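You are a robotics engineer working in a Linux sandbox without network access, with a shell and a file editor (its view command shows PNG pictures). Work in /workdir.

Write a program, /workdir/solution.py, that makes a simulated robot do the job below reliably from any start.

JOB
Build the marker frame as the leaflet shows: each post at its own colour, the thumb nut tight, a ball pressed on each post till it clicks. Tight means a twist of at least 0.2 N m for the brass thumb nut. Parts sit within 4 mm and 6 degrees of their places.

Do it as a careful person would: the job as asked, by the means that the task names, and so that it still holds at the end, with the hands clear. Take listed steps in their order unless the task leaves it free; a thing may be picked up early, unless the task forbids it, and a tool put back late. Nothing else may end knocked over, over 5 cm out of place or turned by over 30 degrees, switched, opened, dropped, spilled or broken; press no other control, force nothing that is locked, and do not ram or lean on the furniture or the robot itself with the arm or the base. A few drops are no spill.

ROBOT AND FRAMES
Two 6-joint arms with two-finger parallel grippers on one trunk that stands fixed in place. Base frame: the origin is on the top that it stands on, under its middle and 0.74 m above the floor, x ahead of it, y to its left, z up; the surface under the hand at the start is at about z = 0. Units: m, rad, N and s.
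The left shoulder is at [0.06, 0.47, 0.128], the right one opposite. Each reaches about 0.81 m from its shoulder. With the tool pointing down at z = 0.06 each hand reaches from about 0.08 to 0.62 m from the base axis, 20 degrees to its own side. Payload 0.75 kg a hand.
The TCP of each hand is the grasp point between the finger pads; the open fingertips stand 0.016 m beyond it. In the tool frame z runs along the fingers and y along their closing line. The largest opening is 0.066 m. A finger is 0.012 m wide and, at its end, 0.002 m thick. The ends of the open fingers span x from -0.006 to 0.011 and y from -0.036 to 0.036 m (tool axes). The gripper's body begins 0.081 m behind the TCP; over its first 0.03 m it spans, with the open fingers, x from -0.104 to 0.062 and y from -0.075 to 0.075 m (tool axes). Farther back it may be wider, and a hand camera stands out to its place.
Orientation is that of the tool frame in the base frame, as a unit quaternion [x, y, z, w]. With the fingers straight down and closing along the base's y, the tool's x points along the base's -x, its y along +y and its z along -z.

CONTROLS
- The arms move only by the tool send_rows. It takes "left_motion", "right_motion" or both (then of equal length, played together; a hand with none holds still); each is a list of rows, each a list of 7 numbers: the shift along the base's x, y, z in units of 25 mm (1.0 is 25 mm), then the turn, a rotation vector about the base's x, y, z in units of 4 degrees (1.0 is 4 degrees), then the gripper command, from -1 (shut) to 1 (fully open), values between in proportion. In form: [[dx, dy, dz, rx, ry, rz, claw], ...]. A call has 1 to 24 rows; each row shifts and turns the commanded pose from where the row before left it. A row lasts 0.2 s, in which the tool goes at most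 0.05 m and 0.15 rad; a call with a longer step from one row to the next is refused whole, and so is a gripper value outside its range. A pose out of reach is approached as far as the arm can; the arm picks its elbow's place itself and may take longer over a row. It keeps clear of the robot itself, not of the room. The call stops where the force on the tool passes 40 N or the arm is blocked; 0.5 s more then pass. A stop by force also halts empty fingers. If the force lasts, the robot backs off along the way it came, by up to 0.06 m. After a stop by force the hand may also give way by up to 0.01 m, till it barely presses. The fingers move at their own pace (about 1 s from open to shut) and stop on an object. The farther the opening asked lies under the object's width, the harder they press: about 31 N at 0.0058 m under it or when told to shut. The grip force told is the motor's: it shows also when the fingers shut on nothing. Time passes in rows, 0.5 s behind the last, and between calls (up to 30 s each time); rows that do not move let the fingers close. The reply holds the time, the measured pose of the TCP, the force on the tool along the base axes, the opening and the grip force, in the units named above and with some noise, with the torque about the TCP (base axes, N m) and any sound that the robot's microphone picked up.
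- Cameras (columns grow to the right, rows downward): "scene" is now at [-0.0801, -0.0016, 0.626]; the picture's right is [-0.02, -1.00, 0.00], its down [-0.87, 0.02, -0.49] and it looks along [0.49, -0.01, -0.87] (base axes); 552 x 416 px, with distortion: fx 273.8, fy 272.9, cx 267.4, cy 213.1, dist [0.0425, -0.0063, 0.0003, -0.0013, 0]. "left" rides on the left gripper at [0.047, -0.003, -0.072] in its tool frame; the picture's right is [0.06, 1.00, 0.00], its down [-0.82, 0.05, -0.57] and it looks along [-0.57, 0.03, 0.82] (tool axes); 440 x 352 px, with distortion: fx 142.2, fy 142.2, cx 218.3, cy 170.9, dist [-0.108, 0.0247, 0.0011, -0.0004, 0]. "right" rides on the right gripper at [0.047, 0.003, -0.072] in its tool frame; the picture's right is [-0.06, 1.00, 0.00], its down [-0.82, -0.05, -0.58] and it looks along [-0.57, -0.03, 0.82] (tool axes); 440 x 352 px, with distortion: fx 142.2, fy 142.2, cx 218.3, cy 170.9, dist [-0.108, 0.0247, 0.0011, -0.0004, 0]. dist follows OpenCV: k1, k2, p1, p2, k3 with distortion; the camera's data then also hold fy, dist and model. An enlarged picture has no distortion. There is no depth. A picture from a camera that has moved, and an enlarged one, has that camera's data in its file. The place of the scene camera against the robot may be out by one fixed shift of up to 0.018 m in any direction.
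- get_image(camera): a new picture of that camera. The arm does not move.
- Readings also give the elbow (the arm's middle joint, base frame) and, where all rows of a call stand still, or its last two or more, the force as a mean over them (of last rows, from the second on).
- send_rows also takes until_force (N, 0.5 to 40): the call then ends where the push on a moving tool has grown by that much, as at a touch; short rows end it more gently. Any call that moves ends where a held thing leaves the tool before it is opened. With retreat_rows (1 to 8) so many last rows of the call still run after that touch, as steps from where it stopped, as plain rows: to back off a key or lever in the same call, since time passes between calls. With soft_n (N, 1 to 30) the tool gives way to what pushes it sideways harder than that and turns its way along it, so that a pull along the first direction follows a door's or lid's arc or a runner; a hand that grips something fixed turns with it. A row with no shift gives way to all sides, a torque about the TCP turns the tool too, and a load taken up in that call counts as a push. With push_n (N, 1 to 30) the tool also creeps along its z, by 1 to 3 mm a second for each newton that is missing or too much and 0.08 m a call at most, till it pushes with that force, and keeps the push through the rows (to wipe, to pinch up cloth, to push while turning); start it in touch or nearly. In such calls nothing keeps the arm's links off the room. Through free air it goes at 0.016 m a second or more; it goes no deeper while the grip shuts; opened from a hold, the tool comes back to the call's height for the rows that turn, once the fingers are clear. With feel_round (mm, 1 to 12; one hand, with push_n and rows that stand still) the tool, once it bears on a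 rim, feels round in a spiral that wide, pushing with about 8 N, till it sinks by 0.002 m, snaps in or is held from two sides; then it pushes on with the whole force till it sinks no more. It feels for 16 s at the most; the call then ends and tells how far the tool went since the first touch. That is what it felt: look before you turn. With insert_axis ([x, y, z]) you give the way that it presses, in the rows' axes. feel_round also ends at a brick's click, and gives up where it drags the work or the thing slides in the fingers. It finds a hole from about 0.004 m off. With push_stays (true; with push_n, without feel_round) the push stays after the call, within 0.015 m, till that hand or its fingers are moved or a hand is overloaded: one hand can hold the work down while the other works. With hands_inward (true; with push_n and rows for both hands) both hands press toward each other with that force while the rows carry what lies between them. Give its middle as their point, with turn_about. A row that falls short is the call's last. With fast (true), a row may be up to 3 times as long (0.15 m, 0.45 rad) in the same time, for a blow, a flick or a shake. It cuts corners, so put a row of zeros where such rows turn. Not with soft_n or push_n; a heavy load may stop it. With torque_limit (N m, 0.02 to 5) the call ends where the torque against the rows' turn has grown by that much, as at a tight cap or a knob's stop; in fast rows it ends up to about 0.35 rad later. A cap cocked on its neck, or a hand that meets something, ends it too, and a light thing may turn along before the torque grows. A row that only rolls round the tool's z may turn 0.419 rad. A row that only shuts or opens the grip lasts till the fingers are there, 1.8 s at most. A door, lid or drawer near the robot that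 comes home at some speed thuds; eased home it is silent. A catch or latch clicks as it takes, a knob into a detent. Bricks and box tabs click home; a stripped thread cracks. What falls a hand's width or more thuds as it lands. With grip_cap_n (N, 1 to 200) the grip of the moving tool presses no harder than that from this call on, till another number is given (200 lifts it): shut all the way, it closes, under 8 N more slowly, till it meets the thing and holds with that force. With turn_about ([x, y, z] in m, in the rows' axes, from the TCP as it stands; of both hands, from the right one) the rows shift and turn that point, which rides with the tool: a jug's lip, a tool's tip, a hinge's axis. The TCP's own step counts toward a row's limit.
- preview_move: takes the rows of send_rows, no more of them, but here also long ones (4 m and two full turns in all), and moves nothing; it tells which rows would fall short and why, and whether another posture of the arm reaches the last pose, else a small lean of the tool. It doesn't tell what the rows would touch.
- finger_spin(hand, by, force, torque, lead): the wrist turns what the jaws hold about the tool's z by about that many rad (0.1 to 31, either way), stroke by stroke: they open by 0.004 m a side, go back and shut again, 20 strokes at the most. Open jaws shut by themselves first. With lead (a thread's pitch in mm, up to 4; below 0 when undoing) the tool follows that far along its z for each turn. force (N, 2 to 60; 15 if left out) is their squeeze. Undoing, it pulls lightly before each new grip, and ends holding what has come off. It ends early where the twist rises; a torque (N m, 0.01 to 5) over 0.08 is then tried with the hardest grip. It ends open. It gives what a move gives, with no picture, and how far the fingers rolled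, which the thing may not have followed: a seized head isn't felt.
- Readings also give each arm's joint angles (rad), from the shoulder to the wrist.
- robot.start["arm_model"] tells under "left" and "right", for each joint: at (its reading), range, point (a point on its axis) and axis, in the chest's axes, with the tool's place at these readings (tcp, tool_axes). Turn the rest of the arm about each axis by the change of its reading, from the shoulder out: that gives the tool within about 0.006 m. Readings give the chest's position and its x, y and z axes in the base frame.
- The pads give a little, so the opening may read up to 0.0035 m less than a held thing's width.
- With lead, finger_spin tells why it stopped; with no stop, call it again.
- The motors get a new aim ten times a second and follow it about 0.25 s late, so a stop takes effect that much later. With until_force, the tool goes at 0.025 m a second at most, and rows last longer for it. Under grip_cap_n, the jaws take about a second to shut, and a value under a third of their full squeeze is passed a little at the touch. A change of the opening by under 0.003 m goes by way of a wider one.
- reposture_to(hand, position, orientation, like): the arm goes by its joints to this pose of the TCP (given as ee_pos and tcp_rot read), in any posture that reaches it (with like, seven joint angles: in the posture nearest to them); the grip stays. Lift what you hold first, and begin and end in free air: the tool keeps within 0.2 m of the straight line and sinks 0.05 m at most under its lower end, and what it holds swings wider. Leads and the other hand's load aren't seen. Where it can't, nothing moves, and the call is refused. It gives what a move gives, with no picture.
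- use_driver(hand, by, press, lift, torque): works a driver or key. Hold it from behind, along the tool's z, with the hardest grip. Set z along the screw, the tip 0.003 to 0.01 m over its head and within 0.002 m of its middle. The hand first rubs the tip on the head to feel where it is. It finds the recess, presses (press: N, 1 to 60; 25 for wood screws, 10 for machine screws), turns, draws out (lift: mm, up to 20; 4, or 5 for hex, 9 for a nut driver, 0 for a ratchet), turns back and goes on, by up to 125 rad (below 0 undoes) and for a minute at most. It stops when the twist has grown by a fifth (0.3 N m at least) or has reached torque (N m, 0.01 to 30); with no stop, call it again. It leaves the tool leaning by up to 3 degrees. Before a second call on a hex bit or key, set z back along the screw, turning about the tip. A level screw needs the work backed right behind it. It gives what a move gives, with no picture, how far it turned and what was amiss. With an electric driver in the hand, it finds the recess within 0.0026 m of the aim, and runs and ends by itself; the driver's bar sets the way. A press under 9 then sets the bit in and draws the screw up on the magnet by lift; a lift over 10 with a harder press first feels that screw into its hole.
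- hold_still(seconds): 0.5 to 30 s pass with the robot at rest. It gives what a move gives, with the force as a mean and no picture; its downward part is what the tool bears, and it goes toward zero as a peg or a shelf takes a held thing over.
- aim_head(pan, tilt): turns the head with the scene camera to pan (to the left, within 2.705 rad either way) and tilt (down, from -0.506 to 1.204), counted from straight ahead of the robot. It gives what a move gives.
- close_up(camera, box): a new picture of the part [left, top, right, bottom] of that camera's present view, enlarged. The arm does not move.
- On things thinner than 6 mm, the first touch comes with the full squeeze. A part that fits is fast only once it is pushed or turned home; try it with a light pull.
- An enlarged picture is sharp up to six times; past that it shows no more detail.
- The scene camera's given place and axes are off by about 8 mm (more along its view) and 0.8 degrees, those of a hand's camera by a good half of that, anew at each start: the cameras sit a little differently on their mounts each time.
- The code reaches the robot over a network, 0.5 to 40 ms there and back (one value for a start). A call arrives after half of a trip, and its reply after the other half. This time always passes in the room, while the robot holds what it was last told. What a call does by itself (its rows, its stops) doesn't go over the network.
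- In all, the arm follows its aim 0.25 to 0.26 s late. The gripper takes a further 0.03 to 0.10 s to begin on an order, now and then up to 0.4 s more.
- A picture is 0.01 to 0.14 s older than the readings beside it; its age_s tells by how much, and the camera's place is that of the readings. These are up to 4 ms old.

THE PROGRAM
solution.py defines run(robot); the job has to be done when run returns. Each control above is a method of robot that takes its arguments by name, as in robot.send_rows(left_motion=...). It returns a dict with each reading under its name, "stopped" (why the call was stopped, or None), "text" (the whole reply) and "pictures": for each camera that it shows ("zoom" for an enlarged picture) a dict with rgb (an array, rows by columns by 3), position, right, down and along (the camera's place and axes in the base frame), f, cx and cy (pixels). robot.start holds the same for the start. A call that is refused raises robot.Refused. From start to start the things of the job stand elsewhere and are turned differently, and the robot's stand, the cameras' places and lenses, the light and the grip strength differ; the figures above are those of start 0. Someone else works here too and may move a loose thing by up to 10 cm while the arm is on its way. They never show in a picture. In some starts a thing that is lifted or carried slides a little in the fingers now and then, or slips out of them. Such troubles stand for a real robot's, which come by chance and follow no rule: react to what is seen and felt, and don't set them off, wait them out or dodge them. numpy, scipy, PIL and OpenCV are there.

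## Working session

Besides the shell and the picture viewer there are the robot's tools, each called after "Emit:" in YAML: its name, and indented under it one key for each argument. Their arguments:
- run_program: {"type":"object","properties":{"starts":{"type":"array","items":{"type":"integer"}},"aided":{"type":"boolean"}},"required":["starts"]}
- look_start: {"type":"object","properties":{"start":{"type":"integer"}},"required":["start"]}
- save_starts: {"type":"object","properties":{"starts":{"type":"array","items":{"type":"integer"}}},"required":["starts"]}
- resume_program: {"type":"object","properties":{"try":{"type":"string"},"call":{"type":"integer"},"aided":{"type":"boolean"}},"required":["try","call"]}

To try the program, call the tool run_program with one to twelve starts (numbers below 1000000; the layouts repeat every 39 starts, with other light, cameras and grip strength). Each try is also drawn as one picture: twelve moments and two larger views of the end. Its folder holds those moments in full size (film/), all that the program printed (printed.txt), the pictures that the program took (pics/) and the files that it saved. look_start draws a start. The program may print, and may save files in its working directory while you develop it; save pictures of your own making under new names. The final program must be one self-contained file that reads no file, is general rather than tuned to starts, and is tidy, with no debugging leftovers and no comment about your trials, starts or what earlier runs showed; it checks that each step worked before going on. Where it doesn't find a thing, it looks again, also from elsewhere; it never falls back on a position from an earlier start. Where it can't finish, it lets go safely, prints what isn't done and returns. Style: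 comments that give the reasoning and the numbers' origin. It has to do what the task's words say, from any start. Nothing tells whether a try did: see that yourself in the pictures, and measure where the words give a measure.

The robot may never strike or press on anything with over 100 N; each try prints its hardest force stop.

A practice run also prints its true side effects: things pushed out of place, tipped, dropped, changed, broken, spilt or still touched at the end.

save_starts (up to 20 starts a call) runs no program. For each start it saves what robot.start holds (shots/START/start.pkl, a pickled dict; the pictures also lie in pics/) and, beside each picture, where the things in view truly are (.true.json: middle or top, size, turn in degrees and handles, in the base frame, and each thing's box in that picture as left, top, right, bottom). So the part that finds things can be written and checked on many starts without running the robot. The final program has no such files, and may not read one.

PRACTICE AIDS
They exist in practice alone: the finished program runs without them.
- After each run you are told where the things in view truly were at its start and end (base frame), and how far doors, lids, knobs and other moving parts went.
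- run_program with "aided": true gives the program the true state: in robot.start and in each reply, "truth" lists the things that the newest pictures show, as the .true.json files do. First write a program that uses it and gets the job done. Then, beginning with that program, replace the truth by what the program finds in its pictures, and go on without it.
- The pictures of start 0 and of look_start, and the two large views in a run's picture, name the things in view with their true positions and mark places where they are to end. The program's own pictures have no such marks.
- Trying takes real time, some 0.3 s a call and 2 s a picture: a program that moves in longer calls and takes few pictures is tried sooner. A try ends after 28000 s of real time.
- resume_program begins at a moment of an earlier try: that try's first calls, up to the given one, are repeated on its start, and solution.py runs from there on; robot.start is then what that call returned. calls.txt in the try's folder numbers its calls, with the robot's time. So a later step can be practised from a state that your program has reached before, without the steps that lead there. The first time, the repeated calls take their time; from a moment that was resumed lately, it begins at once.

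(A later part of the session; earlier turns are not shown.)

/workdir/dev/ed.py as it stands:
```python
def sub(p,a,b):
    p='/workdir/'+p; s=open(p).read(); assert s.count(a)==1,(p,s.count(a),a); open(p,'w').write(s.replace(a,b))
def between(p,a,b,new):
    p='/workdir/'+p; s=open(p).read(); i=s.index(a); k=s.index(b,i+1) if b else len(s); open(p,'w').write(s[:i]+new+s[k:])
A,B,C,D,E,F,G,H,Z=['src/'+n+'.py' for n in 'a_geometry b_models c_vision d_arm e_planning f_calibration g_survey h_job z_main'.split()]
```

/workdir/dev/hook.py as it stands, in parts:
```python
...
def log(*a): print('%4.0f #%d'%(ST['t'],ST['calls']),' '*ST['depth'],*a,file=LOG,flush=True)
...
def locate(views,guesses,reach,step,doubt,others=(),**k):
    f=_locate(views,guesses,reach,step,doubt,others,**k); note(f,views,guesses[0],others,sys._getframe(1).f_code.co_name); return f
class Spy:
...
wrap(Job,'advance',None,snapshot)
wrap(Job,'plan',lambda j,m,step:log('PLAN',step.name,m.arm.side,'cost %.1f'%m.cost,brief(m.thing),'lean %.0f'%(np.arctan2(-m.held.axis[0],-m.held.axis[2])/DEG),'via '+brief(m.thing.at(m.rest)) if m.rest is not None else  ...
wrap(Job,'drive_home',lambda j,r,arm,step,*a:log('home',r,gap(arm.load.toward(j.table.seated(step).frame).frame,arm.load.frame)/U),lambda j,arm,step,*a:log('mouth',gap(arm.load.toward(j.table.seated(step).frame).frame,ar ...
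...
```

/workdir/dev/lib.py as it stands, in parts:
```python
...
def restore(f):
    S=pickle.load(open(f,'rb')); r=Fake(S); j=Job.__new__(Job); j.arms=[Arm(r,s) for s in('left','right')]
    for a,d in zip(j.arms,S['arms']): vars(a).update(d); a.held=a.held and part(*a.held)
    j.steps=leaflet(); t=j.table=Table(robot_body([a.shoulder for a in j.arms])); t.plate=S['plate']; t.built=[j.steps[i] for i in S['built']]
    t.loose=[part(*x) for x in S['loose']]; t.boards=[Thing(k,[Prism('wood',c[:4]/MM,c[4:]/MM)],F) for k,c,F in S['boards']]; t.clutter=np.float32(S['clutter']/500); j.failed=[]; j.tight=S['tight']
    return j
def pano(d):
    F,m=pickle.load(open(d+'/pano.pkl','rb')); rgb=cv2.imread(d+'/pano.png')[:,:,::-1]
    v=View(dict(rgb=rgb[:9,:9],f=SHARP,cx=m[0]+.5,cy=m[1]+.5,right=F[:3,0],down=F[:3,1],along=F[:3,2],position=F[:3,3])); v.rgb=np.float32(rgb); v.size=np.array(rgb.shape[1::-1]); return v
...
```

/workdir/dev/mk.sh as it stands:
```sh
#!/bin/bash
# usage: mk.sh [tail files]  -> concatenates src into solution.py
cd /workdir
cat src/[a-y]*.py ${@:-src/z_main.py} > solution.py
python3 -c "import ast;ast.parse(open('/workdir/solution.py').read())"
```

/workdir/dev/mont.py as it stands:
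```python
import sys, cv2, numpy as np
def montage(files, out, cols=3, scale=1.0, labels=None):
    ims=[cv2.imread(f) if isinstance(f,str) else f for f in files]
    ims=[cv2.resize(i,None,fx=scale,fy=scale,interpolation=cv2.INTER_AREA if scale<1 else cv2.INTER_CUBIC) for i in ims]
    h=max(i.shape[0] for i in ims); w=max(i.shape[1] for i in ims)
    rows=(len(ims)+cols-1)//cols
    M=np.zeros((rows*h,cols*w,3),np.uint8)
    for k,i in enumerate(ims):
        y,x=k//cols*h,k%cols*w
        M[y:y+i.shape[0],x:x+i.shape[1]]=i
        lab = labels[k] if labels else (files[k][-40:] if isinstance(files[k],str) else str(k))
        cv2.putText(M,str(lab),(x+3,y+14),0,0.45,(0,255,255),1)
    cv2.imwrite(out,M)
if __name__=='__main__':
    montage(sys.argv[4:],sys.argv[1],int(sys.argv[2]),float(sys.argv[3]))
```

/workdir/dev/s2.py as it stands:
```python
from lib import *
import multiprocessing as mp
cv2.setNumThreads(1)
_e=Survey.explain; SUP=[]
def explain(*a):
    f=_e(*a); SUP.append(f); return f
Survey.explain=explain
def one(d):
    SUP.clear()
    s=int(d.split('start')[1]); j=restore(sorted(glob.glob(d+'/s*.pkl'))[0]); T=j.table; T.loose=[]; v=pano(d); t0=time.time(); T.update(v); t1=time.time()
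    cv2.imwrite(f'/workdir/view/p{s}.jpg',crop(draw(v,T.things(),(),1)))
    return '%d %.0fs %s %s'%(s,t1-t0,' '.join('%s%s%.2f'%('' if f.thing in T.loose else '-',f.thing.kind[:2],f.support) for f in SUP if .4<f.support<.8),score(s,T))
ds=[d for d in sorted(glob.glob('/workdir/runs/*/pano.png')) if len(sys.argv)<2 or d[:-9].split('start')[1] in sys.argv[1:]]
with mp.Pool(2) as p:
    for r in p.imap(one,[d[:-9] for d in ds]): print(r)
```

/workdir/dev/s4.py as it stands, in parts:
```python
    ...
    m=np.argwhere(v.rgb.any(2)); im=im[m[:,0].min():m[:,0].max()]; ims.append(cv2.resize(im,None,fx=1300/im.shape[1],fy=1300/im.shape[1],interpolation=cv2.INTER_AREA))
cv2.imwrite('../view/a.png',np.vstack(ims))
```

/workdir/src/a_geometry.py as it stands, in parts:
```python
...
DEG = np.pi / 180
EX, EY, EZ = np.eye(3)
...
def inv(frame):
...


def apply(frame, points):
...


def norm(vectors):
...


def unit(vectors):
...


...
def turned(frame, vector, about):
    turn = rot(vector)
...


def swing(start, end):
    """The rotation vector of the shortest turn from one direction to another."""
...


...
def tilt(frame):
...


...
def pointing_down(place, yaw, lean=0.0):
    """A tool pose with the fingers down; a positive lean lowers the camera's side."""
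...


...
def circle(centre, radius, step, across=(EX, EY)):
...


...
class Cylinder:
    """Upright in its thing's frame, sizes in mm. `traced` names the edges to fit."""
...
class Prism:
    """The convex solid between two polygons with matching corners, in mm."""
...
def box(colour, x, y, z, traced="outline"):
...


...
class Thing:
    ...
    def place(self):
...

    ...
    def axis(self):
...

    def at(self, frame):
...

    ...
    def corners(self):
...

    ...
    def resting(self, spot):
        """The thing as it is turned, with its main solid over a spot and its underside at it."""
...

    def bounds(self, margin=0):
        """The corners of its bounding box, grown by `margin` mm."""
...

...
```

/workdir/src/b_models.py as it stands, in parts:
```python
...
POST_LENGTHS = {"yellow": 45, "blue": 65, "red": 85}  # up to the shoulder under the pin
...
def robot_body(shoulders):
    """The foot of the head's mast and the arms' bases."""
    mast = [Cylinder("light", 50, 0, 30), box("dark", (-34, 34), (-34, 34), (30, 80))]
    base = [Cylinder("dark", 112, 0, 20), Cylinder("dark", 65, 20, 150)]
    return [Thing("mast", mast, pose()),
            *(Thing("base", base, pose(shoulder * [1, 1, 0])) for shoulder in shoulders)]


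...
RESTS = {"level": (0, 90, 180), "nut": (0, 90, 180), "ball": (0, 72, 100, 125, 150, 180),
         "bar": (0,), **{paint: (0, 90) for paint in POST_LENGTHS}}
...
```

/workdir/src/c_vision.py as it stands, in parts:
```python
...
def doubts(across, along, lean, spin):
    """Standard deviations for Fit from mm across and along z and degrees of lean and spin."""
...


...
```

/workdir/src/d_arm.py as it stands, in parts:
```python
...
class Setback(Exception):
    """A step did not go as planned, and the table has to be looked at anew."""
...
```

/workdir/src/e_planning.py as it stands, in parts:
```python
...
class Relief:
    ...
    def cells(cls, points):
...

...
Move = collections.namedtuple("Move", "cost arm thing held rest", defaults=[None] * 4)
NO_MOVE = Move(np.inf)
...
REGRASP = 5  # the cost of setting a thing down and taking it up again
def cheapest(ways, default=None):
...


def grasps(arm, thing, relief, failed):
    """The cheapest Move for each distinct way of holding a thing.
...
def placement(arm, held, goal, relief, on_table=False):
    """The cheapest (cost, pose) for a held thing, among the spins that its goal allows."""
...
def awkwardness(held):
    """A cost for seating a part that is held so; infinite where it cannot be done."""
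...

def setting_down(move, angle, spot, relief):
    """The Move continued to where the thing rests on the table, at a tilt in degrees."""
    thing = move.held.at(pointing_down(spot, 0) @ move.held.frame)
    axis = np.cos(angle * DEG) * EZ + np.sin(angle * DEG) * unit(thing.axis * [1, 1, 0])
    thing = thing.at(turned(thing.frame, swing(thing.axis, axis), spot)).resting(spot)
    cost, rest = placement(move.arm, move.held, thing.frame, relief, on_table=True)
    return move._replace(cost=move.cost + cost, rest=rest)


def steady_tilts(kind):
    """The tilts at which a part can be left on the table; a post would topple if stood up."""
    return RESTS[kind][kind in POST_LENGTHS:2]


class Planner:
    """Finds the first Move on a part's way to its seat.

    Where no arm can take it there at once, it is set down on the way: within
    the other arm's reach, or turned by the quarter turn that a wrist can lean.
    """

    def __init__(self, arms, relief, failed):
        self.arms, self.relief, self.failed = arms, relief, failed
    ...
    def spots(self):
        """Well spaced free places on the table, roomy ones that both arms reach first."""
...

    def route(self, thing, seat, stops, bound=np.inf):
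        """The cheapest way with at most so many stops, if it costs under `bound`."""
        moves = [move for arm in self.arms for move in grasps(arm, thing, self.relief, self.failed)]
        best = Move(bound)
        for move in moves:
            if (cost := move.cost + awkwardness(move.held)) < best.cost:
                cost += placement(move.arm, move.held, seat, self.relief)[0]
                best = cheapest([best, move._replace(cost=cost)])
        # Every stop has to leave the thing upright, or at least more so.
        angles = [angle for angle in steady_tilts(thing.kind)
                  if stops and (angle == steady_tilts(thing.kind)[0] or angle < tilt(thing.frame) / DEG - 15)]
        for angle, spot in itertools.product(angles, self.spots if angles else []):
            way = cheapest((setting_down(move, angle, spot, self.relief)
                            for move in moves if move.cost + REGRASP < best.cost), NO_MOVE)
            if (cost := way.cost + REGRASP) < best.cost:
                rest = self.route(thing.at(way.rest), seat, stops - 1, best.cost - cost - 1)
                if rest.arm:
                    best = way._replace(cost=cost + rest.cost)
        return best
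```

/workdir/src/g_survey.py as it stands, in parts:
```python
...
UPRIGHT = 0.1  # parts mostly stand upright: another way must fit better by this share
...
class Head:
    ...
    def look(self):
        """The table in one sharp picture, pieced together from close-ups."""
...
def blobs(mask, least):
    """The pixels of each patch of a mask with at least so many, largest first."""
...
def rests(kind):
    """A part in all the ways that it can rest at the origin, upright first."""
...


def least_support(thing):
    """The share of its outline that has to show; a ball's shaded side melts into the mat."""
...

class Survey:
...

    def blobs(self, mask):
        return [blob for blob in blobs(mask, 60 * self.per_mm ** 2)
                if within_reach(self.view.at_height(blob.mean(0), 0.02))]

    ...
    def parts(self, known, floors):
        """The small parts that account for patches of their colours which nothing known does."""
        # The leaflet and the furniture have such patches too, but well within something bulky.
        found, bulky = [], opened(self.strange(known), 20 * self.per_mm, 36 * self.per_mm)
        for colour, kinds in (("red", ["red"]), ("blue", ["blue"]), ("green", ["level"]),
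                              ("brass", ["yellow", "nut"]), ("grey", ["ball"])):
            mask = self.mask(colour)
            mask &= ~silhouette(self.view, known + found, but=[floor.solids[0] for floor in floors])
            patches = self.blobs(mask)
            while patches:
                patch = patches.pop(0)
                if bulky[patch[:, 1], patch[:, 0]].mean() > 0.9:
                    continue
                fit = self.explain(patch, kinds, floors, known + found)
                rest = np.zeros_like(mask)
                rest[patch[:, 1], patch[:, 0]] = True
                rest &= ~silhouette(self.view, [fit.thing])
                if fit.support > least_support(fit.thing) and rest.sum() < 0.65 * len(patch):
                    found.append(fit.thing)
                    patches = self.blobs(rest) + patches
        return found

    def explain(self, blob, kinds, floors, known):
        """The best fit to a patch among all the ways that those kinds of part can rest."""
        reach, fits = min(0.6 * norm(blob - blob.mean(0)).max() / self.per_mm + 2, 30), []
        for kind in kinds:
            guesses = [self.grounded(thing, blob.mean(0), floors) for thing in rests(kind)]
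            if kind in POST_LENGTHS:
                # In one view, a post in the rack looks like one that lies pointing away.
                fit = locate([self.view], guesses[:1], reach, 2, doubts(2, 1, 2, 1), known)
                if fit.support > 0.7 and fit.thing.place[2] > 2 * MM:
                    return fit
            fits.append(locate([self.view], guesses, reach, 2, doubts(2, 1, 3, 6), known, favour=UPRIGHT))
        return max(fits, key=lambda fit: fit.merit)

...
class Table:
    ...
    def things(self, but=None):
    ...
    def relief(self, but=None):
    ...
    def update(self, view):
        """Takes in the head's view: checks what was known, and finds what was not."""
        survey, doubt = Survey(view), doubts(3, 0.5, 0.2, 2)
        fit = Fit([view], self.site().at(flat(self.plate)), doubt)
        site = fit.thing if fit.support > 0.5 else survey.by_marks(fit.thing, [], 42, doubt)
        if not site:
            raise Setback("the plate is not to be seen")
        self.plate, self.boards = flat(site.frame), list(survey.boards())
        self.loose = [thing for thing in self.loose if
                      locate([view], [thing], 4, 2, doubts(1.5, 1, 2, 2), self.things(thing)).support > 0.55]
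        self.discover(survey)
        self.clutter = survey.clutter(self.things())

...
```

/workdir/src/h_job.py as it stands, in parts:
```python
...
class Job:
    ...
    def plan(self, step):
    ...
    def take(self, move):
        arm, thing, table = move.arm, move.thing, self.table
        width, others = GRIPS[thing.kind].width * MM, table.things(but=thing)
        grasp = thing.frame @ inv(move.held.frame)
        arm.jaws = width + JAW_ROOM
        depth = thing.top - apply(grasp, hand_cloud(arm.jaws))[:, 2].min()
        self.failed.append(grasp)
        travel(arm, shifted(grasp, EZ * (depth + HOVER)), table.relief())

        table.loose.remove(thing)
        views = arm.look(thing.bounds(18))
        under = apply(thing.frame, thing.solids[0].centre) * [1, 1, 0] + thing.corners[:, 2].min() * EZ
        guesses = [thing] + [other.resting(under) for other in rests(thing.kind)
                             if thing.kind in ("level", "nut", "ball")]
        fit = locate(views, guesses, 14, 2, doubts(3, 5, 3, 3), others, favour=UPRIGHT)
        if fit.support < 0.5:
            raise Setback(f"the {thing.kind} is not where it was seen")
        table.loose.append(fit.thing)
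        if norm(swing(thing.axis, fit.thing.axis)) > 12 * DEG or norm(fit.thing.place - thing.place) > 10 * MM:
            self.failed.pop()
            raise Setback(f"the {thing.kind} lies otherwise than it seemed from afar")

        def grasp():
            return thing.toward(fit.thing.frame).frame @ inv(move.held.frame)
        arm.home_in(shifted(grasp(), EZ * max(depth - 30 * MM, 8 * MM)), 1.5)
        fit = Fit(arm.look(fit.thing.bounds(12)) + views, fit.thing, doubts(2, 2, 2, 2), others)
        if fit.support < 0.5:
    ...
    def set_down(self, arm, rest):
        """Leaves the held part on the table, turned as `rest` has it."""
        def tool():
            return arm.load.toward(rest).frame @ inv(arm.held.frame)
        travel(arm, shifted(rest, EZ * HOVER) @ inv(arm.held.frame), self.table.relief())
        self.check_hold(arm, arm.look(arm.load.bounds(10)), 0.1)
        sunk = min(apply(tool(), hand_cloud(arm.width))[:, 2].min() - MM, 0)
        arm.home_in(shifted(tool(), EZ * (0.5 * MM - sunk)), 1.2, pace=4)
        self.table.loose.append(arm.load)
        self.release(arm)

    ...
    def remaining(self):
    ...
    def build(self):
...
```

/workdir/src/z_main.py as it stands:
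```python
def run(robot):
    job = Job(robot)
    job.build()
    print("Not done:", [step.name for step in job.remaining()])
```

View /workdir/view/a.png

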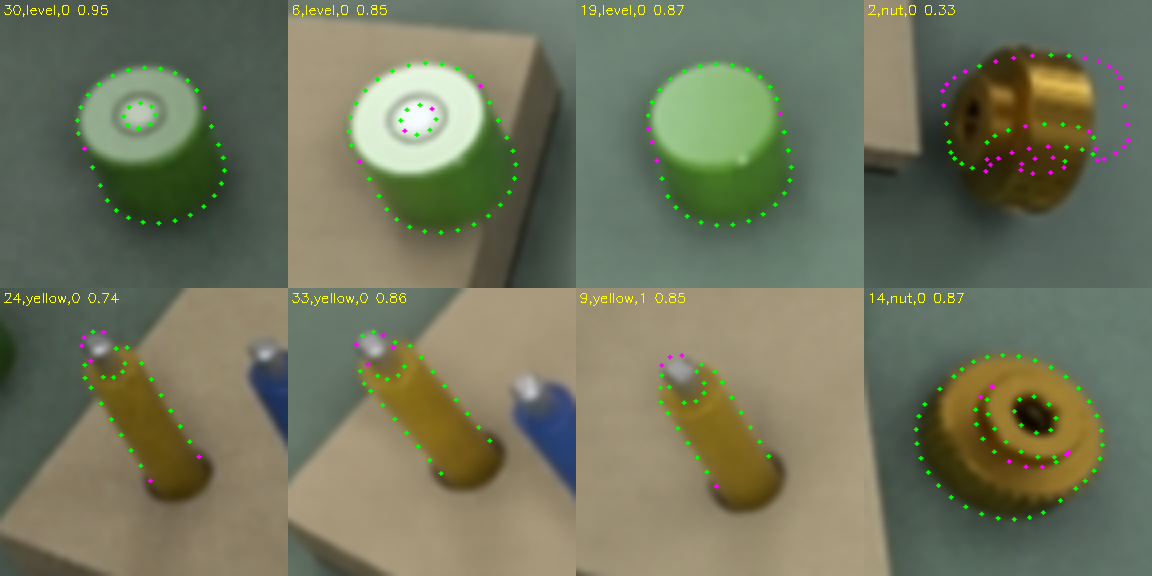

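```bash
cd /workdir/dev && python3 - <<'X'
from ed import *
sub(G,'fit.support > 0.7 and fit.thing.place[2]','fit.support > least_support(fit.thing) and fit.thing.place[2]')
sub(G,'''    def blobs(self, mask):
        return [blob for blob in blobs(mask, 60 * self.per_mm ** 2)''','''    def blobs(self, mask, least=60):
        """Patches of at least so many square mm; the smallest, a short post, shows 200."""
        return [blob for blob in blobs(mask, least * self.per_mm ** 2)''')
sub(G,'''            patches = self.blobs(mask)
''','''            least = 220 if colour == "grey" else 60  # grey is common: half a ball has to show
            patches = self.blobs(mask, least)
''')
sub(G,'self.blobs(rest) + patches','self.blobs(rest, least) + patches')
X
OMP_NUM_THREADS=1 python3 s2.py | sed 's/s .*worst//'
cat > p3.py <<'E'
from lib import *
import multiprocessing as mp
cv2.setNumThreads(1)
def one(d):
    s=int(d.split('start')[1]); j=restore(sorted(glob.glob(d+'/s*.pkl'))[0]); T=j.table; T.loose=[]; T.update(pano(d)); out=[]; t0=time.time()
    for step in j.steps:
        for k in range(5):
            try: m=j.plan(step)
            except Exception as e: out.append('FAIL '+step.kind+repr(e)[:40]); break
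            out.append('%s%s%.0f/%.0f%s'%(step.kind[:3],m.arm.side[0].upper(),m.cost,np.arctan2(-m.held.axis[0],-m.held.axis[2])/DEG,'>' if m.rest is not None else '')); T.loose.remove(m.thing)
            if m.rest is None: break
            T.loose.append(m.thing.at(m.rest))
        T.built.append(step)
    return '%d %.0fs '%(s,time.time()-t0)+' '.join(out)
ds=[d for d in sorted(glob.glob('/workdir/runs/*/pano.png')) if len(sys.argv)<2 or d[:-9].split('start')[1] in sys.argv[1:]]
with mp.Pool(2) as p:
    for r in p.imap(one,[d[:-9] for d in ds]): print(r)
E
OMP_NUM_THREADS=1 timeout 550 python3 p3.py
```

```text
12 3 5.8 
14 3 2.1 
19 3 2.1 
2 3 4.5 
21 3 2.4 
24 3 3.5 
26 2 5.1 
30 3 2.5 EXTRA ball[ 443 -619   12] t125
32 3 1.8 
33 3 3.1 
6 2 6.2 TILT ball[151 -93  12] t72 true 0
9 3 4.2 
12 11s levL3/12 redL1/-0 bluL1/0 yelL1/0 bluL1/-1 balL0/12 balL0/12 balL0/11 balL0/12 barL3/1 nutR11/-12> nutL3/0 redL1/-0 yelL2/23 balL0/21 balL0/12
14 63s levL3/-12 redL1/0 bluL1/0 yelL1/-1 bluL2/12 balL0/12 balL0/21 balR0/12 balL0/22 barR8/45 nutR26/142> nutL13/52> nutL3/-0 redL1/12 yelL2/21 balR2/33 balR3/51
19 26s levL21/142> levL9/45 redL1/12 bluL1/0 yelL1/0 bluL1/-0 balR0/12 balR0/12 balR0/12 balR0/13 barR3/-1 nutR5/-1 redL1/12 yelL2/12 balR1/22 balR12/111> balR3/34
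2 9s levL3/-0 redL1/-0 bluL1/0 yelL1/-0 bluL1/0 balL0/12 balR0/12 balR0/12 balR1/22 barR4/-0 FAIL nutSetback('no nut lies so that a hand can  redL1/11 yelL2/23 balR0/12 balR2/32
21 10s levL3/-0 redL1/-0 bluL1/-0 yelL2/12 bluL2/-12 balL0/21 balL0/12 balR0/12 balR0/12 barR5/21 nutR11/-12> nutL3/0 redL1/-0 yelL2/-13 balR2/31 balR0/12
24 5s levL3/-11 redL1/0 bluL1/0 yelL2/-12 bluL2/-12 balL0/12 balL0/12 balL0/12 balL0/12 barL8/-25 nutL3/0 redL1/-0 yelL2/-11 balL0/22 balL0/12
26 11s levL5/-25 redL1/0 bluL1/0 yelL1/0 bluL1/0 balL0/12 balL0/12 balL0/12 balL0/12 barL4/-0 nutR11/-12> nutL3/0 redL1/1 yelL2/22 balL0/12 balL0/12
30 7s levL3/13 redL1/12 bluL1/-0 yelL1/11 bluL1/-0 balR0/12 balR0/12 balR0/11 balR0/13 barR3/-1 nutR3/0 redL1/11 yelL1/0 balR0/12 balR16/113> balR3/34
32 11s levL3/12 redL1/12 bluL1/0 yelL1/1 bluL1/12 balL0/12 balL0/12 balL0/12 balL0/22 barR9/-25 nutR11/-12> nutL3/0 redL1/12 yelL1/0 balR1/22 balL1/22
33 5s levL4/22 redL1/12 bluL1/12 yelL2/22 bluL1/12 balR0/13 balR0/11 balR0/12 balR0/11 barR3/4 nutR4/0 redL1/12 yelL1/12 balR1/22 balR0/12
6 5s levL3/12 redL1/12 bluL1/0 yelL1/12 bluL1/12 balR0/12 balL0/12 balR0/12 balR0/12 barR4/-0 nutR3/-1 redL1/12 yelL1/0 balR0/12 balR3/34
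9 12s levL3/-12 redL1/0 bluL1/0 yelL2/12 bluL2/-12 balL0/11 balL0/11 balL0/12 balL0/22 barR11/-7> barL3/12 nutR11/-12> nutL3/-0 redL1/0 yelL3/-12 balL0/22 balL1/21
```

```bash
cd /workdir/dev && python3 - <<'X'
from ed import *
between(E,'    def route(',None,'''    def route(self, thing, seat, stops, bound=np.inf, first=True):
        """The cheapest way with at most so many stops, if it costs under `bound`."""
        moves = [move for arm in self.arms for move in grasps(arm, thing, self.relief, self.failed)]
        best = Move(bound)
        for move in moves:
            if (cost := move.cost + awkwardness(move.held)) < best.cost:
                cost += placement(move.arm, move.held, seat, self.relief)[0]
                best = cheapest([best, move._replace(cost=cost)])
        if not stops:
            return best
        # A stop leaves the thing more upright; only the first may just get it out of a tight place.
        now, tilts = tilt(thing.frame) / DEG, steady_tilts(thing.kind)
        for angle in [tilts[0], *(angle for angle in tilts[1:] if angle < now + (15 if first else -15))]:
            ways = (cheapest((setting_down(move, angle, spot, self.relief) for move in moves
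                              if move.cost + REGRASP < best.cost), NO_MOVE) for spot in self.spots)
            for way in itertools.islice((way for way in ways if way.cost < np.inf), 10 if stops == 1 else 2):
                if (cost := way.cost + REGRASP) + 1 < best.cost:
                    onward = self.route(thing.at(way.rest), seat, stops - 1, best.cost - cost - 1, False)
                    if onward.arm:
                        best = way._replace(cost=cost + onward.cost)
        return best


''')
sub(E,'return RESTS[kind][kind in POST_LENGTHS:2]','return RESTS[kind][kind in POST_LENGTHS:3]')
between(H,'''        table.loose.remove(thing)
        views''','''        if norm(swing(thing.axis''','''        table.loose.remove(thing)
        under = apply(thing.frame, thing.solids[0].centre) * [1, 1, 0] + thing.corners[:, 2].min() * EZ
        guesses = [thing] + [other.resting(under) for other in rests(thing.kind)] * (thing.kind != "bar")
        views = arm.look(thing.bounds(18))
        fit = locate(views, guesses[:1] if thing.kind in POST_LENGTHS and not tilt(thing.frame) > 1 else guesses,
                     14, 2, doubts(3, 5, 3, 3), others, favour=UPRIGHT)
        if fit.support < least_support(thing):
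            raise Setback(f"the {thing.kind} is not where it was seen")
        table.loose.append(fit.thing)
''')
sub(H,'''        if fit.support < 0.5:
            raise Setback(f"the {thing.kind} has moved")''','''        if fit.support < least_support(thing):
            raise Setback(f"the {thing.kind} has moved")''')
sub(G,'''self.things(thing)).support > 0.55]''','''self.things(thing)).support
                      > least_support(thing)]''')
X
OMP_NUM_THREADS=1 timeout 550 python3 p3.py 2 14
cat > tail_run.py <<'E'
_print=print
def print(*a,**k):
    if 'file' not in k: log('PRINT',*a)
    _print(*a,**k)
def run(robot):
    ST['start']=robot.start
    job=Job(Spy(robot))
    try: job.build()
    except Exception: log(traceback.format_exc()); print(traceback.format_exc()[-300:])
    print("Not done:", len(job.remaining()))
E
cd .. && dev/mk.sh dev/hook.py dev/tail_run.py
```

```text
14 46s levL3/-12 redL1/0 bluL1/0 yelL1/-1 bluL2/12 balL0/12 balL0/21 balR0/12 balL0/22 barR8/45 FAIL nutSetback('no nut lies so that a hand can  redL1/12 yelL2/21 balR2/33 balR3/51
2 18s levL3/-0 redL1/-0 bluL1/0 yelL1/-0 bluL1/0 balL0/12 balR0/12 balR0/12 balR1/22 barR4/-0 FAIL nutSetback('no nut lies so that a hand can  redL1/11 yelL2/23 balR0/12 balR2/32
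```

```bash
cd /workdir/dev && cat > p4.py <<'E'
from lib import *
d='/workdir/runs/013_start2'; j=restore(sorted(glob.glob(d+'/s*.pkl'))[0]); T=j.table; T.loose=[]; T.update(pano(d))
nut=[t for t in T.loose if t.kind=='nut'][0]; R=T.relief(but=nut); P=Planner(j.arms,R,[]); print(nut.axis,np.array(P.spots)[:,:2].T)
def rep(t):
  for a in j.arms:
    for m in grasps(a,t,R,[]):
        tool=t.frame@inv(m.held.frame)
        print(a.side,'%.1f'%m.cost,'hold %.0f'%(np.arctan2(-m.held.axis[0],-m.held.axis[2])/DEG),'lean %.0f'%(np.arcsin(-tool[2,0])/DEG),np.array([setting_down(m,0,s,R).cost for s in P.spots]))
rep(nut)
print(); rep(nut.resting(P.spots[0]))
im=cv2.applyColorMap(np.uint8(np.sqrt(R.bare/.3)*255),cv2.COLORMAP_TURBO)
for s in P.spots: cv2.circle(im,tuple(int(x) for x in R.cells(s)[::-1]),3,(255,255,255),-1)
cv2.imwrite('../view/a.png',im[::-1,::-1])
E
python3 p4.py
```

```text
[-0.09 -1.    0.03] [[ 0.17  0.09  0.07  0.15  0.16  0.06  0.4   0.11  0.13  0.18  0.41  0.23  0.43  0.06]
 [ 0.   -0.03  0.07  0.07 -0.07 -0.1   0.    0.13 -0.13  0.14  0.07 -0.07 -0.06  0.18]]
right 1.2 hold -114 lean -25 [inf inf inf inf inf inf inf inf inf inf inf inf inf inf]
right 1.4 hold -101 lean -12 [inf inf inf inf inf inf inf inf inf inf inf inf inf inf]
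right 1.9 hold -89 lean 0 [inf inf inf inf inf inf inf inf inf inf inf inf inf inf]
right 1.9 hold 101 lean 12 [inf inf inf inf inf inf inf inf inf inf inf inf inf inf]
right 2.0 hold -127 lean -38 [inf inf inf inf inf inf inf inf inf inf inf inf inf inf]
right 2.4 hold 89 lean -0 [inf inf inf inf inf inf inf inf inf inf inf inf inf inf]
right 2.5 hold 111 lean 22 [inf inf inf inf inf inf inf inf inf inf inf inf inf inf]
right 3.3 hold -77 lean 12 [inf inf inf inf inf inf inf inf inf inf inf inf inf inf]
right 3.4 hold -101 lean -12 [inf inf inf inf inf inf inf inf inf inf inf inf inf inf]
right 3.4 hold -114 lean -25 [inf inf inf inf inf inf inf inf inf inf inf inf inf inf]
right 3.5 hold 121 lean 32 [inf inf inf inf inf inf inf inf inf inf inf inf inf inf]
right 3.7 hold 77 lean -12 [inf inf inf inf inf inf inf inf inf inf inf inf inf inf]
right 3.9 hold 101 lean 12 [inf inf inf inf inf inf inf inf inf inf inf inf inf inf]
right 4.0 hold -89 lean 0 [inf inf inf inf inf inf inf inf inf inf inf inf inf inf]
right 4.1 hold -127 lean -38 [inf inf inf inf inf inf inf inf inf inf inf inf inf inf]
right 4.3 hold 89 lean -0 [inf inf inf inf inf inf inf inf inf inf inf inf inf inf]
right 4.5 hold 131 lean 42 [inf inf inf inf inf inf inf inf inf inf inf inf inf inf]
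right 4.6 hold 111 lean 22 [inf inf inf inf inf inf inf inf inf inf inf inf inf inf]
right 5.1 hold -67 lean 22 [inf inf inf inf inf inf inf inf inf inf inf inf inf inf]
right 5.3 hold -77 lean 12 [inf inf inf inf inf inf inf inf inf inf inf inf inf inf]
right 5.6 hold 121 lean 32 [inf inf inf inf inf inf inf inf inf inf inf inf inf inf]
right 5.6 hold 139 lean 50 [inf inf inf inf inf inf inf inf inf inf inf inf inf inf]
right 5.6 hold 77 lean -12 [inf inf inf inf inf inf inf inf inf inf inf inf inf inf]
right 6.7 hold 131 lean 42 [inf inf inf inf inf inf inf inf inf inf inf inf inf inf]
right 7.1 hold -67 lean 22 [inf inf inf inf inf inf inf inf inf inf inf inf inf inf]
right 7.7 hold 139 lean 50 [inf inf inf inf inf inf inf inf inf inf inf inf inf inf]

left 1.0 hold 89 lean -0 [inf inf inf inf inf inf inf inf inf inf inf inf inf inf]
left 1.1 hold 77 lean -12 [inf inf inf inf inf inf inf inf inf inf inf inf inf inf]
left 1.1 hold 101 lean 12 [inf inf inf inf inf inf inf inf inf inf inf inf inf inf]
left 1.5 hold 111 lean 22 [inf inf inf inf inf inf inf inf inf inf inf inf inf inf]
left 2.3 hold -114 lean -25 [inf inf inf inf inf inf inf inf inf inf inf inf inf inf]
left 2.5 hold -101 lean -12 [inf inf inf inf inf inf inf inf inf inf inf inf inf inf]
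left 2.6 hold 64 lean -25 [inf inf inf inf inf inf inf inf inf inf inf inf inf inf]
left 3.0 hold 89 lean -0 [inf inf inf inf inf inf inf inf inf inf inf inf inf inf]
left 3.1 hold 77 lean -12 [inf inf inf inf inf inf inf inf inf inf inf inf inf inf]
left 3.1 hold 101 lean 12 [inf inf inf inf inf inf inf inf inf inf inf inf inf inf]
left 3.5 hold -89 lean 0 [inf inf inf inf inf inf inf inf inf inf inf inf inf inf]
left 3.5 hold 111 lean 22 [inf inf inf inf inf inf inf inf inf inf inf inf inf inf]
left 4.1 hold 121 lean 32 [inf inf inf inf inf inf inf inf inf inf inf inf inf inf]
left 4.1 hold -77 lean 12 [inf inf inf inf inf inf inf inf inf inf inf inf inf inf]
left 4.3 hold 64 lean -25 [inf inf inf inf inf inf inf inf inf inf inf inf inf inf]
left 4.3 hold -114 lean -25 [inf inf inf inf inf inf inf inf inf inf inf inf inf inf]
left 4.5 hold -101 lean -12 [inf inf inf inf inf inf inf inf inf inf inf inf inf inf]
left 4.8 hold -67 lean 22 [inf inf inf inf inf inf inf inf inf inf inf inf inf inf]
left 5.5 hold -89 lean 0 [inf inf inf inf inf inf inf inf inf inf inf inf inf inf]
left 6.1 hold -77 lean 12 [inf inf inf inf inf inf inf inf inf inf inf inf inf inf]
left 6.1 hold 121 lean 32 [inf inf inf inf inf inf inf inf inf inf inf inf inf inf]
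left 6.7 hold -67 lean 22 [inf inf inf inf inf inf inf inf inf inf inf inf inf inf]
left 11.2 hold -57 lean 32 [inf inf inf inf inf inf inf inf inf inf inf inf inf inf]
left 12.1 hold -57 lean 32 [inf inf inf inf inf inf inf inf inf inf inf inf inf inf]
right 1.0 hold -89 lean 0 [inf inf inf inf inf inf inf inf inf inf inf inf inf inf]
right 1.1 hold -101 lean -12 [inf inf inf inf inf inf inf inf inf inf inf inf inf inf]
right 1.1 hold -77 lean 12 [inf inf inf inf inf inf inf inf inf inf inf inf inf inf]
right 1.7 hold -67 lean 22 [inf inf inf inf inf inf inf inf inf inf inf inf inf inf]
right 3.0 hold -114 lean -25 [inf inf inf inf inf inf inf inf inf inf inf inf inf inf]
right 3.0 hold -89 lean 0 [inf inf inf inf inf inf inf inf inf inf inf inf inf inf]
right 3.1 hold -101 lean -12 [inf inf inf inf inf inf inf inf inf inf inf inf inf inf]
right 3.1 hold -77 lean 12 [inf inf inf inf inf inf inf inf inf inf inf inf inf inf]
right 3.7 hold -67 lean 22 [inf inf inf inf inf inf inf inf inf inf inf inf inf inf]
right 4.8 hold 64 lean -25 [inf inf inf inf inf inf inf inf inf inf inf inf inf inf]
right 5.3 hold 77 lean -12 [inf inf inf inf inf inf inf inf inf inf inf inf inf inf]
right 5.4 hold -114 lean -25 [inf inf inf inf inf inf inf inf inf inf inf inf inf inf]
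right 6.8 hold 64 lean -25 [inf inf inf inf inf inf inf inf inf inf inf inf inf inf]
right 7.3 hold 77 lean -12 [inf inf inf inf inf inf inf inf inf inf inf inf inf inf]
```

View /workdir/view/a.png

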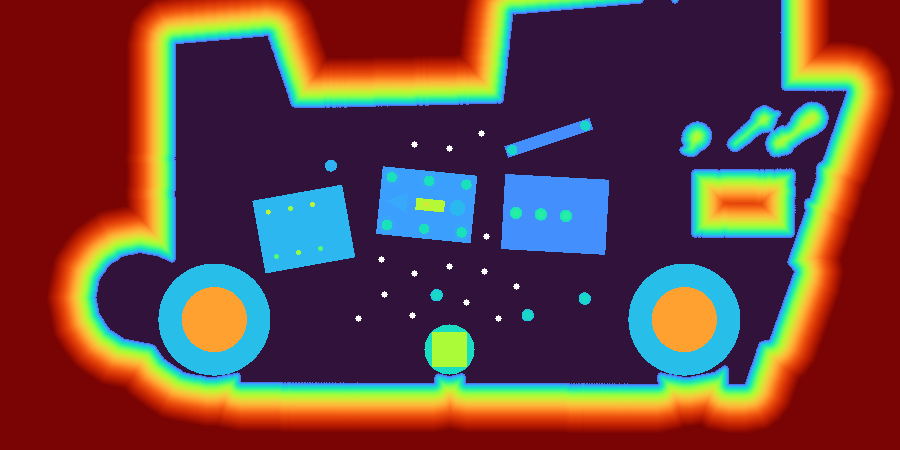

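```bash
cd /workdir/dev && python3 - <<'X'
from ed import *
sub(B,'''    """The foot of the head's mast and the arms' bases."""
    mast = [Cylinder("light", 50, 0, 30), box("dark", (-34, 34), (-34, 34), (30, 80))]''','''    """The head's mast, which leans back, and the arms' bases."""
    square = np.array([(26, 26, 80), (-26, 26, 80), (-26, -26, 80), (26, -26, 80)])
    mast = [Cylinder("light", 52, 0, 30), box("dark", (-36, 36), (-36, 36), (30, 80)),
            Prism("dark", square, square + (-90, 0, 320))]''')
between(E,'def setting_down','def steady','''def setting_down(move, angle, spot, relief):
    """The Move continued to where the thing rests on the table, at a tilt in degrees."""
    thing = move.held.at(pointing_down(spot, 0) @ move.held.frame)
    # A squat part rocks into place by itself, which spares the hand a steep lean.
    slack = {("nut", 0): 22, ("nut", 90): 6, ("level", 0): 22, ("level", 90): 15}.get((thing.kind, angle), 0)
    lean = tilt(thing.frame) / DEG - angle
    angle = (angle + np.sign(lean) * np.clip(abs(lean) - 28, 0, slack)) * DEG
    axis = np.cos(angle) * EZ + np.sin(angle) * unit(thing.axis * [1, 1, 0])
    thing = thing.at(turned(thing.frame, swing(thing.axis, axis), spot)).resting(spot)
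    cost, rest = placement(move.arm, move.held, thing.frame, relief, on_table=True)
    return move._replace(cost=move.cost + cost, rest=rest)


def settled(thing):
    """A thing that is let go on the table, as it comes to rest."""
    angle = min(RESTS[thing.kind], key=lambda angle: abs(angle * DEG - tilt(thing.frame))) * DEG
    axis = np.cos(angle) * EZ + np.sin(angle) * unit(thing.axis * [1, 1, 0])
    spot = apply(thing.frame, thing.solids[0].centre) * [1, 1, 0]
    return thing.at(turned(thing.frame, swing(thing.axis, axis), spot)).resting(spot)


''')
sub(E,'self.route(thing.at(way.rest), seat','self.route(settled(thing.at(way.rest)), seat')
sub(E,'10 if stops == 1 else 2','10 if stops == 1 else 4')
sub(H,'self.table.loose.append(arm.load)','self.table.loose.append(settled(arm.load))')
sub('dev/p3.py','T.loose.append(m.thing.at(m.rest))','T.loose.append(settled(m.thing.at(m.rest)))')
X
OMP_NUM_THREADS=1 timeout 550 python3 p3.py 2 14 19 30; cd .. && dev/mk.sh dev/hook.py dev/tail_run.py
```

```text
14 55s levL3/-12 redL1/0 bluL1/0 yelL1/-1 bluL2/12 balL0/12 balL0/21 balR0/12 balL0/22 barR8/45 nutR23/155> nutR11/-58> nutL3/-0 redL1/12 yelL2/21 balR2/33 balR3/51
19 42s levL21/155> levL11/-40 redL1/12 bluL1/0 yelL1/0 bluL1/-0 balR0/12 balR0/12 balR0/12 balR0/13 barR3/-1 nutR5/-1 redL1/12 yelL2/12 balR1/22 balR12/111> balR3/34
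2 10s levL3/-0 redL1/-0 bluL1/0 yelL1/-0 bluL1/0 balL0/12 balR0/12 balR0/12 balR1/22 barR4/-0 nutR15/77> nutL3/-0 redL1/11 yelL2/23 balR0/12 balR2/32
30 8s levL3/13 redL1/12 bluL1/-0 yelL1/11 bluL1/-0 balR0/12 balR0/12 balR0/11 balR0/13 barR3/-1 nutR3/0 redL1/11 yelL1/0 balR0/12 balR14/146> balR6/55
```

Emit:
run_program:
  starts: [0,2,9,24]

```text
start 0: the program ran to its end; ended at 579 s after 523 calls; force stops 0; side effects: none; picture: runs/014_start0/film.png
truly, at the start (base frame, m): marker plate middle [0.311, 0.036, 0.055], turned -5.0 degrees; bubble level middle [0.412, 0.227, 0.009], turned 167.0 degrees; cross bar middle [0.394, -0.27, 0.015], turned 84.0 degrees; medium blue post middle [0.188, 0.253, 0.04], turned -74.0 degrees; short yellow post middle [0.175, 0.296, 0.03], turned -74.0 degrees; long red post middle [0.287, 0.234, 0.05], turned -74.0 degrees; medium blue post middle [0.274, 0.277, 0.04], turned -74.0 degrees; short yellow post middle [0.2, 0.209, 0.03], turned -74.0 degrees; long red post middle [0.262, 0.321, 0.05], turned -74.0 degrees; brass thumb nut middle [0.242, -0.372, 0.007], turned -90.0 degrees; marker ball middle [0.102, -0.083, 0.015], turned 171.0 degrees; marker ball middle [0.133, -0.221, 0.015], turned -135.0 degrees; marker ball middle [0.223, -0.296, 0.025], turned -156.0 degrees; marker ball middle [0.198, -0.071, 0.015], turned -87.0 degrees; marker ball middle [0.272, -0.226, 0.025], turned -113.0 degrees; marker ball middle [0.28, -0.309, 0.025], turned 69.0 degrees
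truly, at the end (base frame, m): marker plate middle [0.311, 0.036, 0.055], turned -5.0 degrees; bubble level middle [0.372, 0.03, 0.023], turned 19.0 degrees; cross bar middle [0.394, -0.27, 0.015], turned 84.0 degrees; medium blue post middle [0.188, 0.253, 0.04], turned -74.0 degrees; short yellow post middle [0.175, 0.296, 0.03], turned -74.0 degrees; long red post middle [0.287, 0.234, 0.05], turned -74.0 degrees; medium blue post middle [0.274, 0.277, 0.04], turned -74.0 degrees; short yellow post middle [0.2, 0.209, 0.03], turned -74.0 degrees; long red post middle [0.24, 0.091, 0.06], turned -131.0 degrees; brass thumb nut middle [0.242, -0.372, 0.007], turned -90.0 degrees; marker ball middle [0.102, -0.083, 0.015], turned 171.0 degrees; marker ball middle [0.133, -0.221, 0.015], turned -135.0 degrees; marker ball middle [0.223, -0.296, 0.025], turned -156.0 degrees; marker ball middle [0.198, -0.071, 0.015], turned -87.0 degrees; marker ball middle [0.272, -0.226, 0.025], turned -113.0 degrees; marker ball middle [0.28, -0.309, 0.025], turned 69.0 degrees
Setback: the red does not sit right
Setback: the red does not sit right
Setback: the red does not sit right
Setback: the red does not sit right
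Setback: the red does not sit right
Setback: the red does not sit right
Setback: the red does not sit right
Setback: the red does not sit right
Not done: 14

start 2: the program ran to its end; ended at 907 s after 921 calls; force stops 0; side effects: none; picture: runs/014_start2/film.png
truly, at the start (base frame, m): marker plate middle [0.286, 0.047, 0.055], turned -95.0 degrees; bubble level middle [0.363, 0.238, 0.009], turned -103.0 degrees; cross bar middle [0.419, -0.196, 0.015], turned -72.0 degrees; medium blue post middle [0.19, 0.303, 0.04], turned -80.0 degrees; short yellow post middle [0.182, 0.347, 0.03], turned -80.0 degrees; long red post middle [0.286, 0.275, 0.05], turned -80.0 degrees; medium blue post middle [0.278, 0.319, 0.04], turned -80.0 degrees; short yellow post middle [0.198, 0.259, 0.03], turned -80.0 degrees; long red post middle [0.27, 0.363, 0.05], turned -80.0 degrees; brass thumb nut middle [0.195, -0.327, 0.013], turned 175.0 degrees; marker ball middle [0.105, 0.026, 0.015], turned 20.0 degrees; marker ball middle [0.065, -0.156, 0.015], turned 115.0 degrees; marker ball middle [0.099, -0.27, 0.015], turned -152.0 degrees; marker ball middle [0.27, -0.132, 0.025], turned -93.0 degrees; marker ball middle [0.267, -0.182, 0.025], turned -93.0 degrees; marker ball middle [0.264, -0.232, 0.025], turned -93.0 degrees
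truly, at the end (base frame, m): marker plate middle [0.286, 0.048, 0.055], turned -96.0 degrees; bubble level middle [0.28, -0.014, 0.023], turned -169.0 degrees; cross bar middle [0.284, 0.029, 0.099], turned -95.0 degrees; medium blue post middle [0.245, 0.127, 0.05], turned -56.0 degrees; short yellow post middle [0.18, 0.349, 0.03], turned -80.0 degrees; long red post middle [0.34, 0.118, 0.06], turned -82.0 degrees; medium blue post middle [0.333, 0.043, 0.05], turned -20.0 degrees; short yellow post middle [0.23, -0.023, 0.04], turned -82.0 degrees; long red post middle [0.268, 0.365, 0.05], turned -80.0 degrees; brass thumb nut middle [0.286, 0.048, 0.109], turned -139.0 degrees; marker ball middle [0.34, 0.118, 0.114], turned 45.0 degrees; marker ball middle [0.065, -0.156, 0.015], turned 115.0 degrees; marker ball middle [0.099, -0.27, 0.015], turned -152.0 degrees; marker ball middle [0.333, 0.043, 0.094], turned -114.0 degrees; marker ball middle [0.23, -0.023, 0.074], turned -68.0 degrees; marker ball middle [0.245, 0.127, 0.094], turned -24.0 degrees
Setback: the red does not sit right
Setback: the blue is not where it was seen
Setback: the ball is not where it was seen
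Setback: the nut is not where it was seen
Setback: the fingers have lost the nut
Setback: no nut lies so that a hand can bring it to its place
Setback: no nut lies so that a hand can bring it to its place
Setback: no nut lies so that a hand can bring it to its place
Setback: no nut lies so that a hand can bring it to its place
Setback: no nut lies so that a hand can bring it to its place
Setback: no nut lies so that a hand can bring it to its place
Not done: 5

start 9: the program ran to its end; ended at 782 s after 815 calls; force stops 0; side effects: none; picture: runs/014_start9/film.png
truly, at the start (base frame, m): marker plate middle [0.321, 0.12, 0.055], turned -9.0 degrees; bubble level middle [0.247, 0.497, 0.009], turned 118.0 degrees; cross bar middle [0.388, -0.089, 0.023], turned 48.0 degrees; medium blue post middle [0.168, 0.36, 0.04], turned -95.0 degrees; short yellow post middle [0.172, 0.405, 0.03], turned -95.0 degrees; long red post middle [0.253, 0.307, 0.05], turned -95.0 degrees; medium blue post middle [0.257, 0.352, 0.04], turned -95.0 degrees; short yellow post middle [0.164, 0.315, 0.03], turned -95.0 degrees; long red post middle [0.261, 0.397, 0.05], turned -95.0 degrees; brass thumb nut middle [0.181, -0.262, 0.007], turned -124.0 degrees; marker ball middle [0.182, 0.083, 0.015], turned 85.0 degrees; marker ball middle [0.114, -0.116, 0.015], turned -38.0 degrees; marker ball middle [0.228, -0.133, 0.025], turned -52.0 degrees; marker ball middle [0.298, -0.01, 0.025], turned -93.0 degrees; marker ball middle [0.296, -0.059, 0.025], turned -93.0 degrees; marker ball middle [0.293, -0.109, 0.025], turned -93.0 degrees
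truly, at the end (base frame, m): marker plate middle [0.321, 0.12, 0.055], turned -9.0 degrees; bubble level middle [0.382, 0.111, 0.023], turned 109.0 degrees; cross bar middle [0.053, -0.024, 0.015], turned 57.0 degrees; medium blue post middle [0.239, 0.086, 0.05], turned -121.0 degrees; short yellow post middle [0.171, 0.406, 0.03], turned -95.0 degrees; long red post middle [0.255, 0.18, 0.06], turned -77.0 degrees; medium blue post middle [0.329, 0.168, 0.05], turned -114.0 degrees; short yellow post middle [0.387, 0.061, 0.04], turned 30.0 degrees; long red post middle [0.261, 0.397, 0.05], turned -95.0 degrees; brass thumb nut middle [0.181, -0.262, 0.007], turned -124.0 degrees; marker ball middle [0.387, 0.061, 0.074], turned 76.0 degrees; marker ball middle [0.239, 0.086, 0.094], turned -33.0 degrees; marker ball middle [0.227, -0.132, 0.025], turned -52.0 degrees; marker ball middle [0.255, 0.18, 0.114], turned -89.0 degrees; marker ball middle [0.329, 0.168, 0.094], turned -73.0 degrees; marker ball middle [0.293, -0.109, 0.025], turned -93.0 degrees
Setback: the red does not sit right
Setback: the red does not sit right
Setback: the bar is not where it was seen
Setback: no bar lies so that a hand can bring it to its place
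Setback: no bar lies so that a hand can bring it to its place
Setback: no bar lies so that a hand can bring it to its place
Setback: no bar lies so that a hand can bring it to its place
Setback: no bar lies so that a hand can bring it to its place
Setback: no bar lies so that a hand can bring it to its place
Setback: no bar lies so that a hand can bring it to its place
Not done: 6

start 24: the program ran to its end; ended at 481 s after 487 calls; force stops 0; side effects: none; picture: runs/014_start24/film.png
truly, at the start (base frame, m): marker plate middle [0.204, 0.24, 0.055], turned -78.0 degrees; bubble level middle [0.256, 0.592, 0.009], turned -103.0 degrees; cross bar middle [0.443, -0.07, 0.015], turned 102.0 degrees; medium blue post middle [0.239, 0.476, 0.04], turned -91.0 degrees; short yellow post middle [0.239, 0.521, 0.03], turned -91.0 degrees; long red post middle [0.328, 0.429, 0.05], turned -91.0 degrees; medium blue post middle [0.329, 0.474, 0.04], turned -91.0 degrees; short yellow post middle [0.238, 0.431, 0.03], turned -91.0 degrees; long red post middle [0.329, 0.519, 0.05], turned -91.0 degrees; brass thumb nut middle [0.099, -0.035, 0.007], turned -56.0 degrees; marker ball middle [0.008, 0.136, 0.015], turned 100.0 degrees; marker ball middle [0.153, 0.023, 0.015], turned -30.0 degrees; marker ball middle [0.162, -0.087, 0.015], turned -54.0 degrees; marker ball middle [0.25, 0.06, 0.025], turned 90.0 degrees; marker ball middle [0.27, 0.0, 0.025], turned -90.0 degrees; marker ball middle [0.299, -0.084, 0.025], turned -52.0 degrees
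truly, at the end (base frame, m): marker plate middle [0.204, 0.24, 0.055], turned -78.0 degrees; bubble level middle [0.217, 0.18, 0.023], turned 151.0 degrees; cross bar middle [0.443, -0.07, 0.015], turned 102.0 degrees; medium blue post middle [0.238, 0.475, 0.04], turned -91.0 degrees; short yellow post middle [0.239, 0.52, 0.03], turned -91.0 degrees; long red post middle [0.328, 0.429, 0.05], turned -91.0 degrees; medium blue post middle [0.328, 0.474, 0.04], turned -91.0 degrees; short yellow post middle [0.238, 0.43, 0.03], turned -91.0 degrees; long red post middle [0.235, 0.324, 0.06], turned 160.0 degrees; brass thumb nut middle [0.099, -0.035, 0.007], turned -56.0 degrees; marker ball middle [0.008, 0.136, 0.015], turned 100.0 degrees; marker ball middle [0.153, 0.023, 0.015], turned -30.0 degrees; marker ball middle [0.162, -0.087, 0.015], turned -54.0 degrees; marker ball middle [0.25, 0.06, 0.025], turned 90.0 degrees; marker ball middle [0.27, 0.0, 0.025], turned -90.0 degrees; marker ball middle [0.299, -0.084, 0.025], turned -52.0 degrees
Setback: the red does not sit right
Setback: the red lies otherwise than it seemed from afar
Setback: the red does not sit right
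Setback: the red does not sit right
Setback: the red does not sit right
Setback: the red does not sit right
Setback: the red has moved
Setback: the red does not sit right
Not done: 14
```

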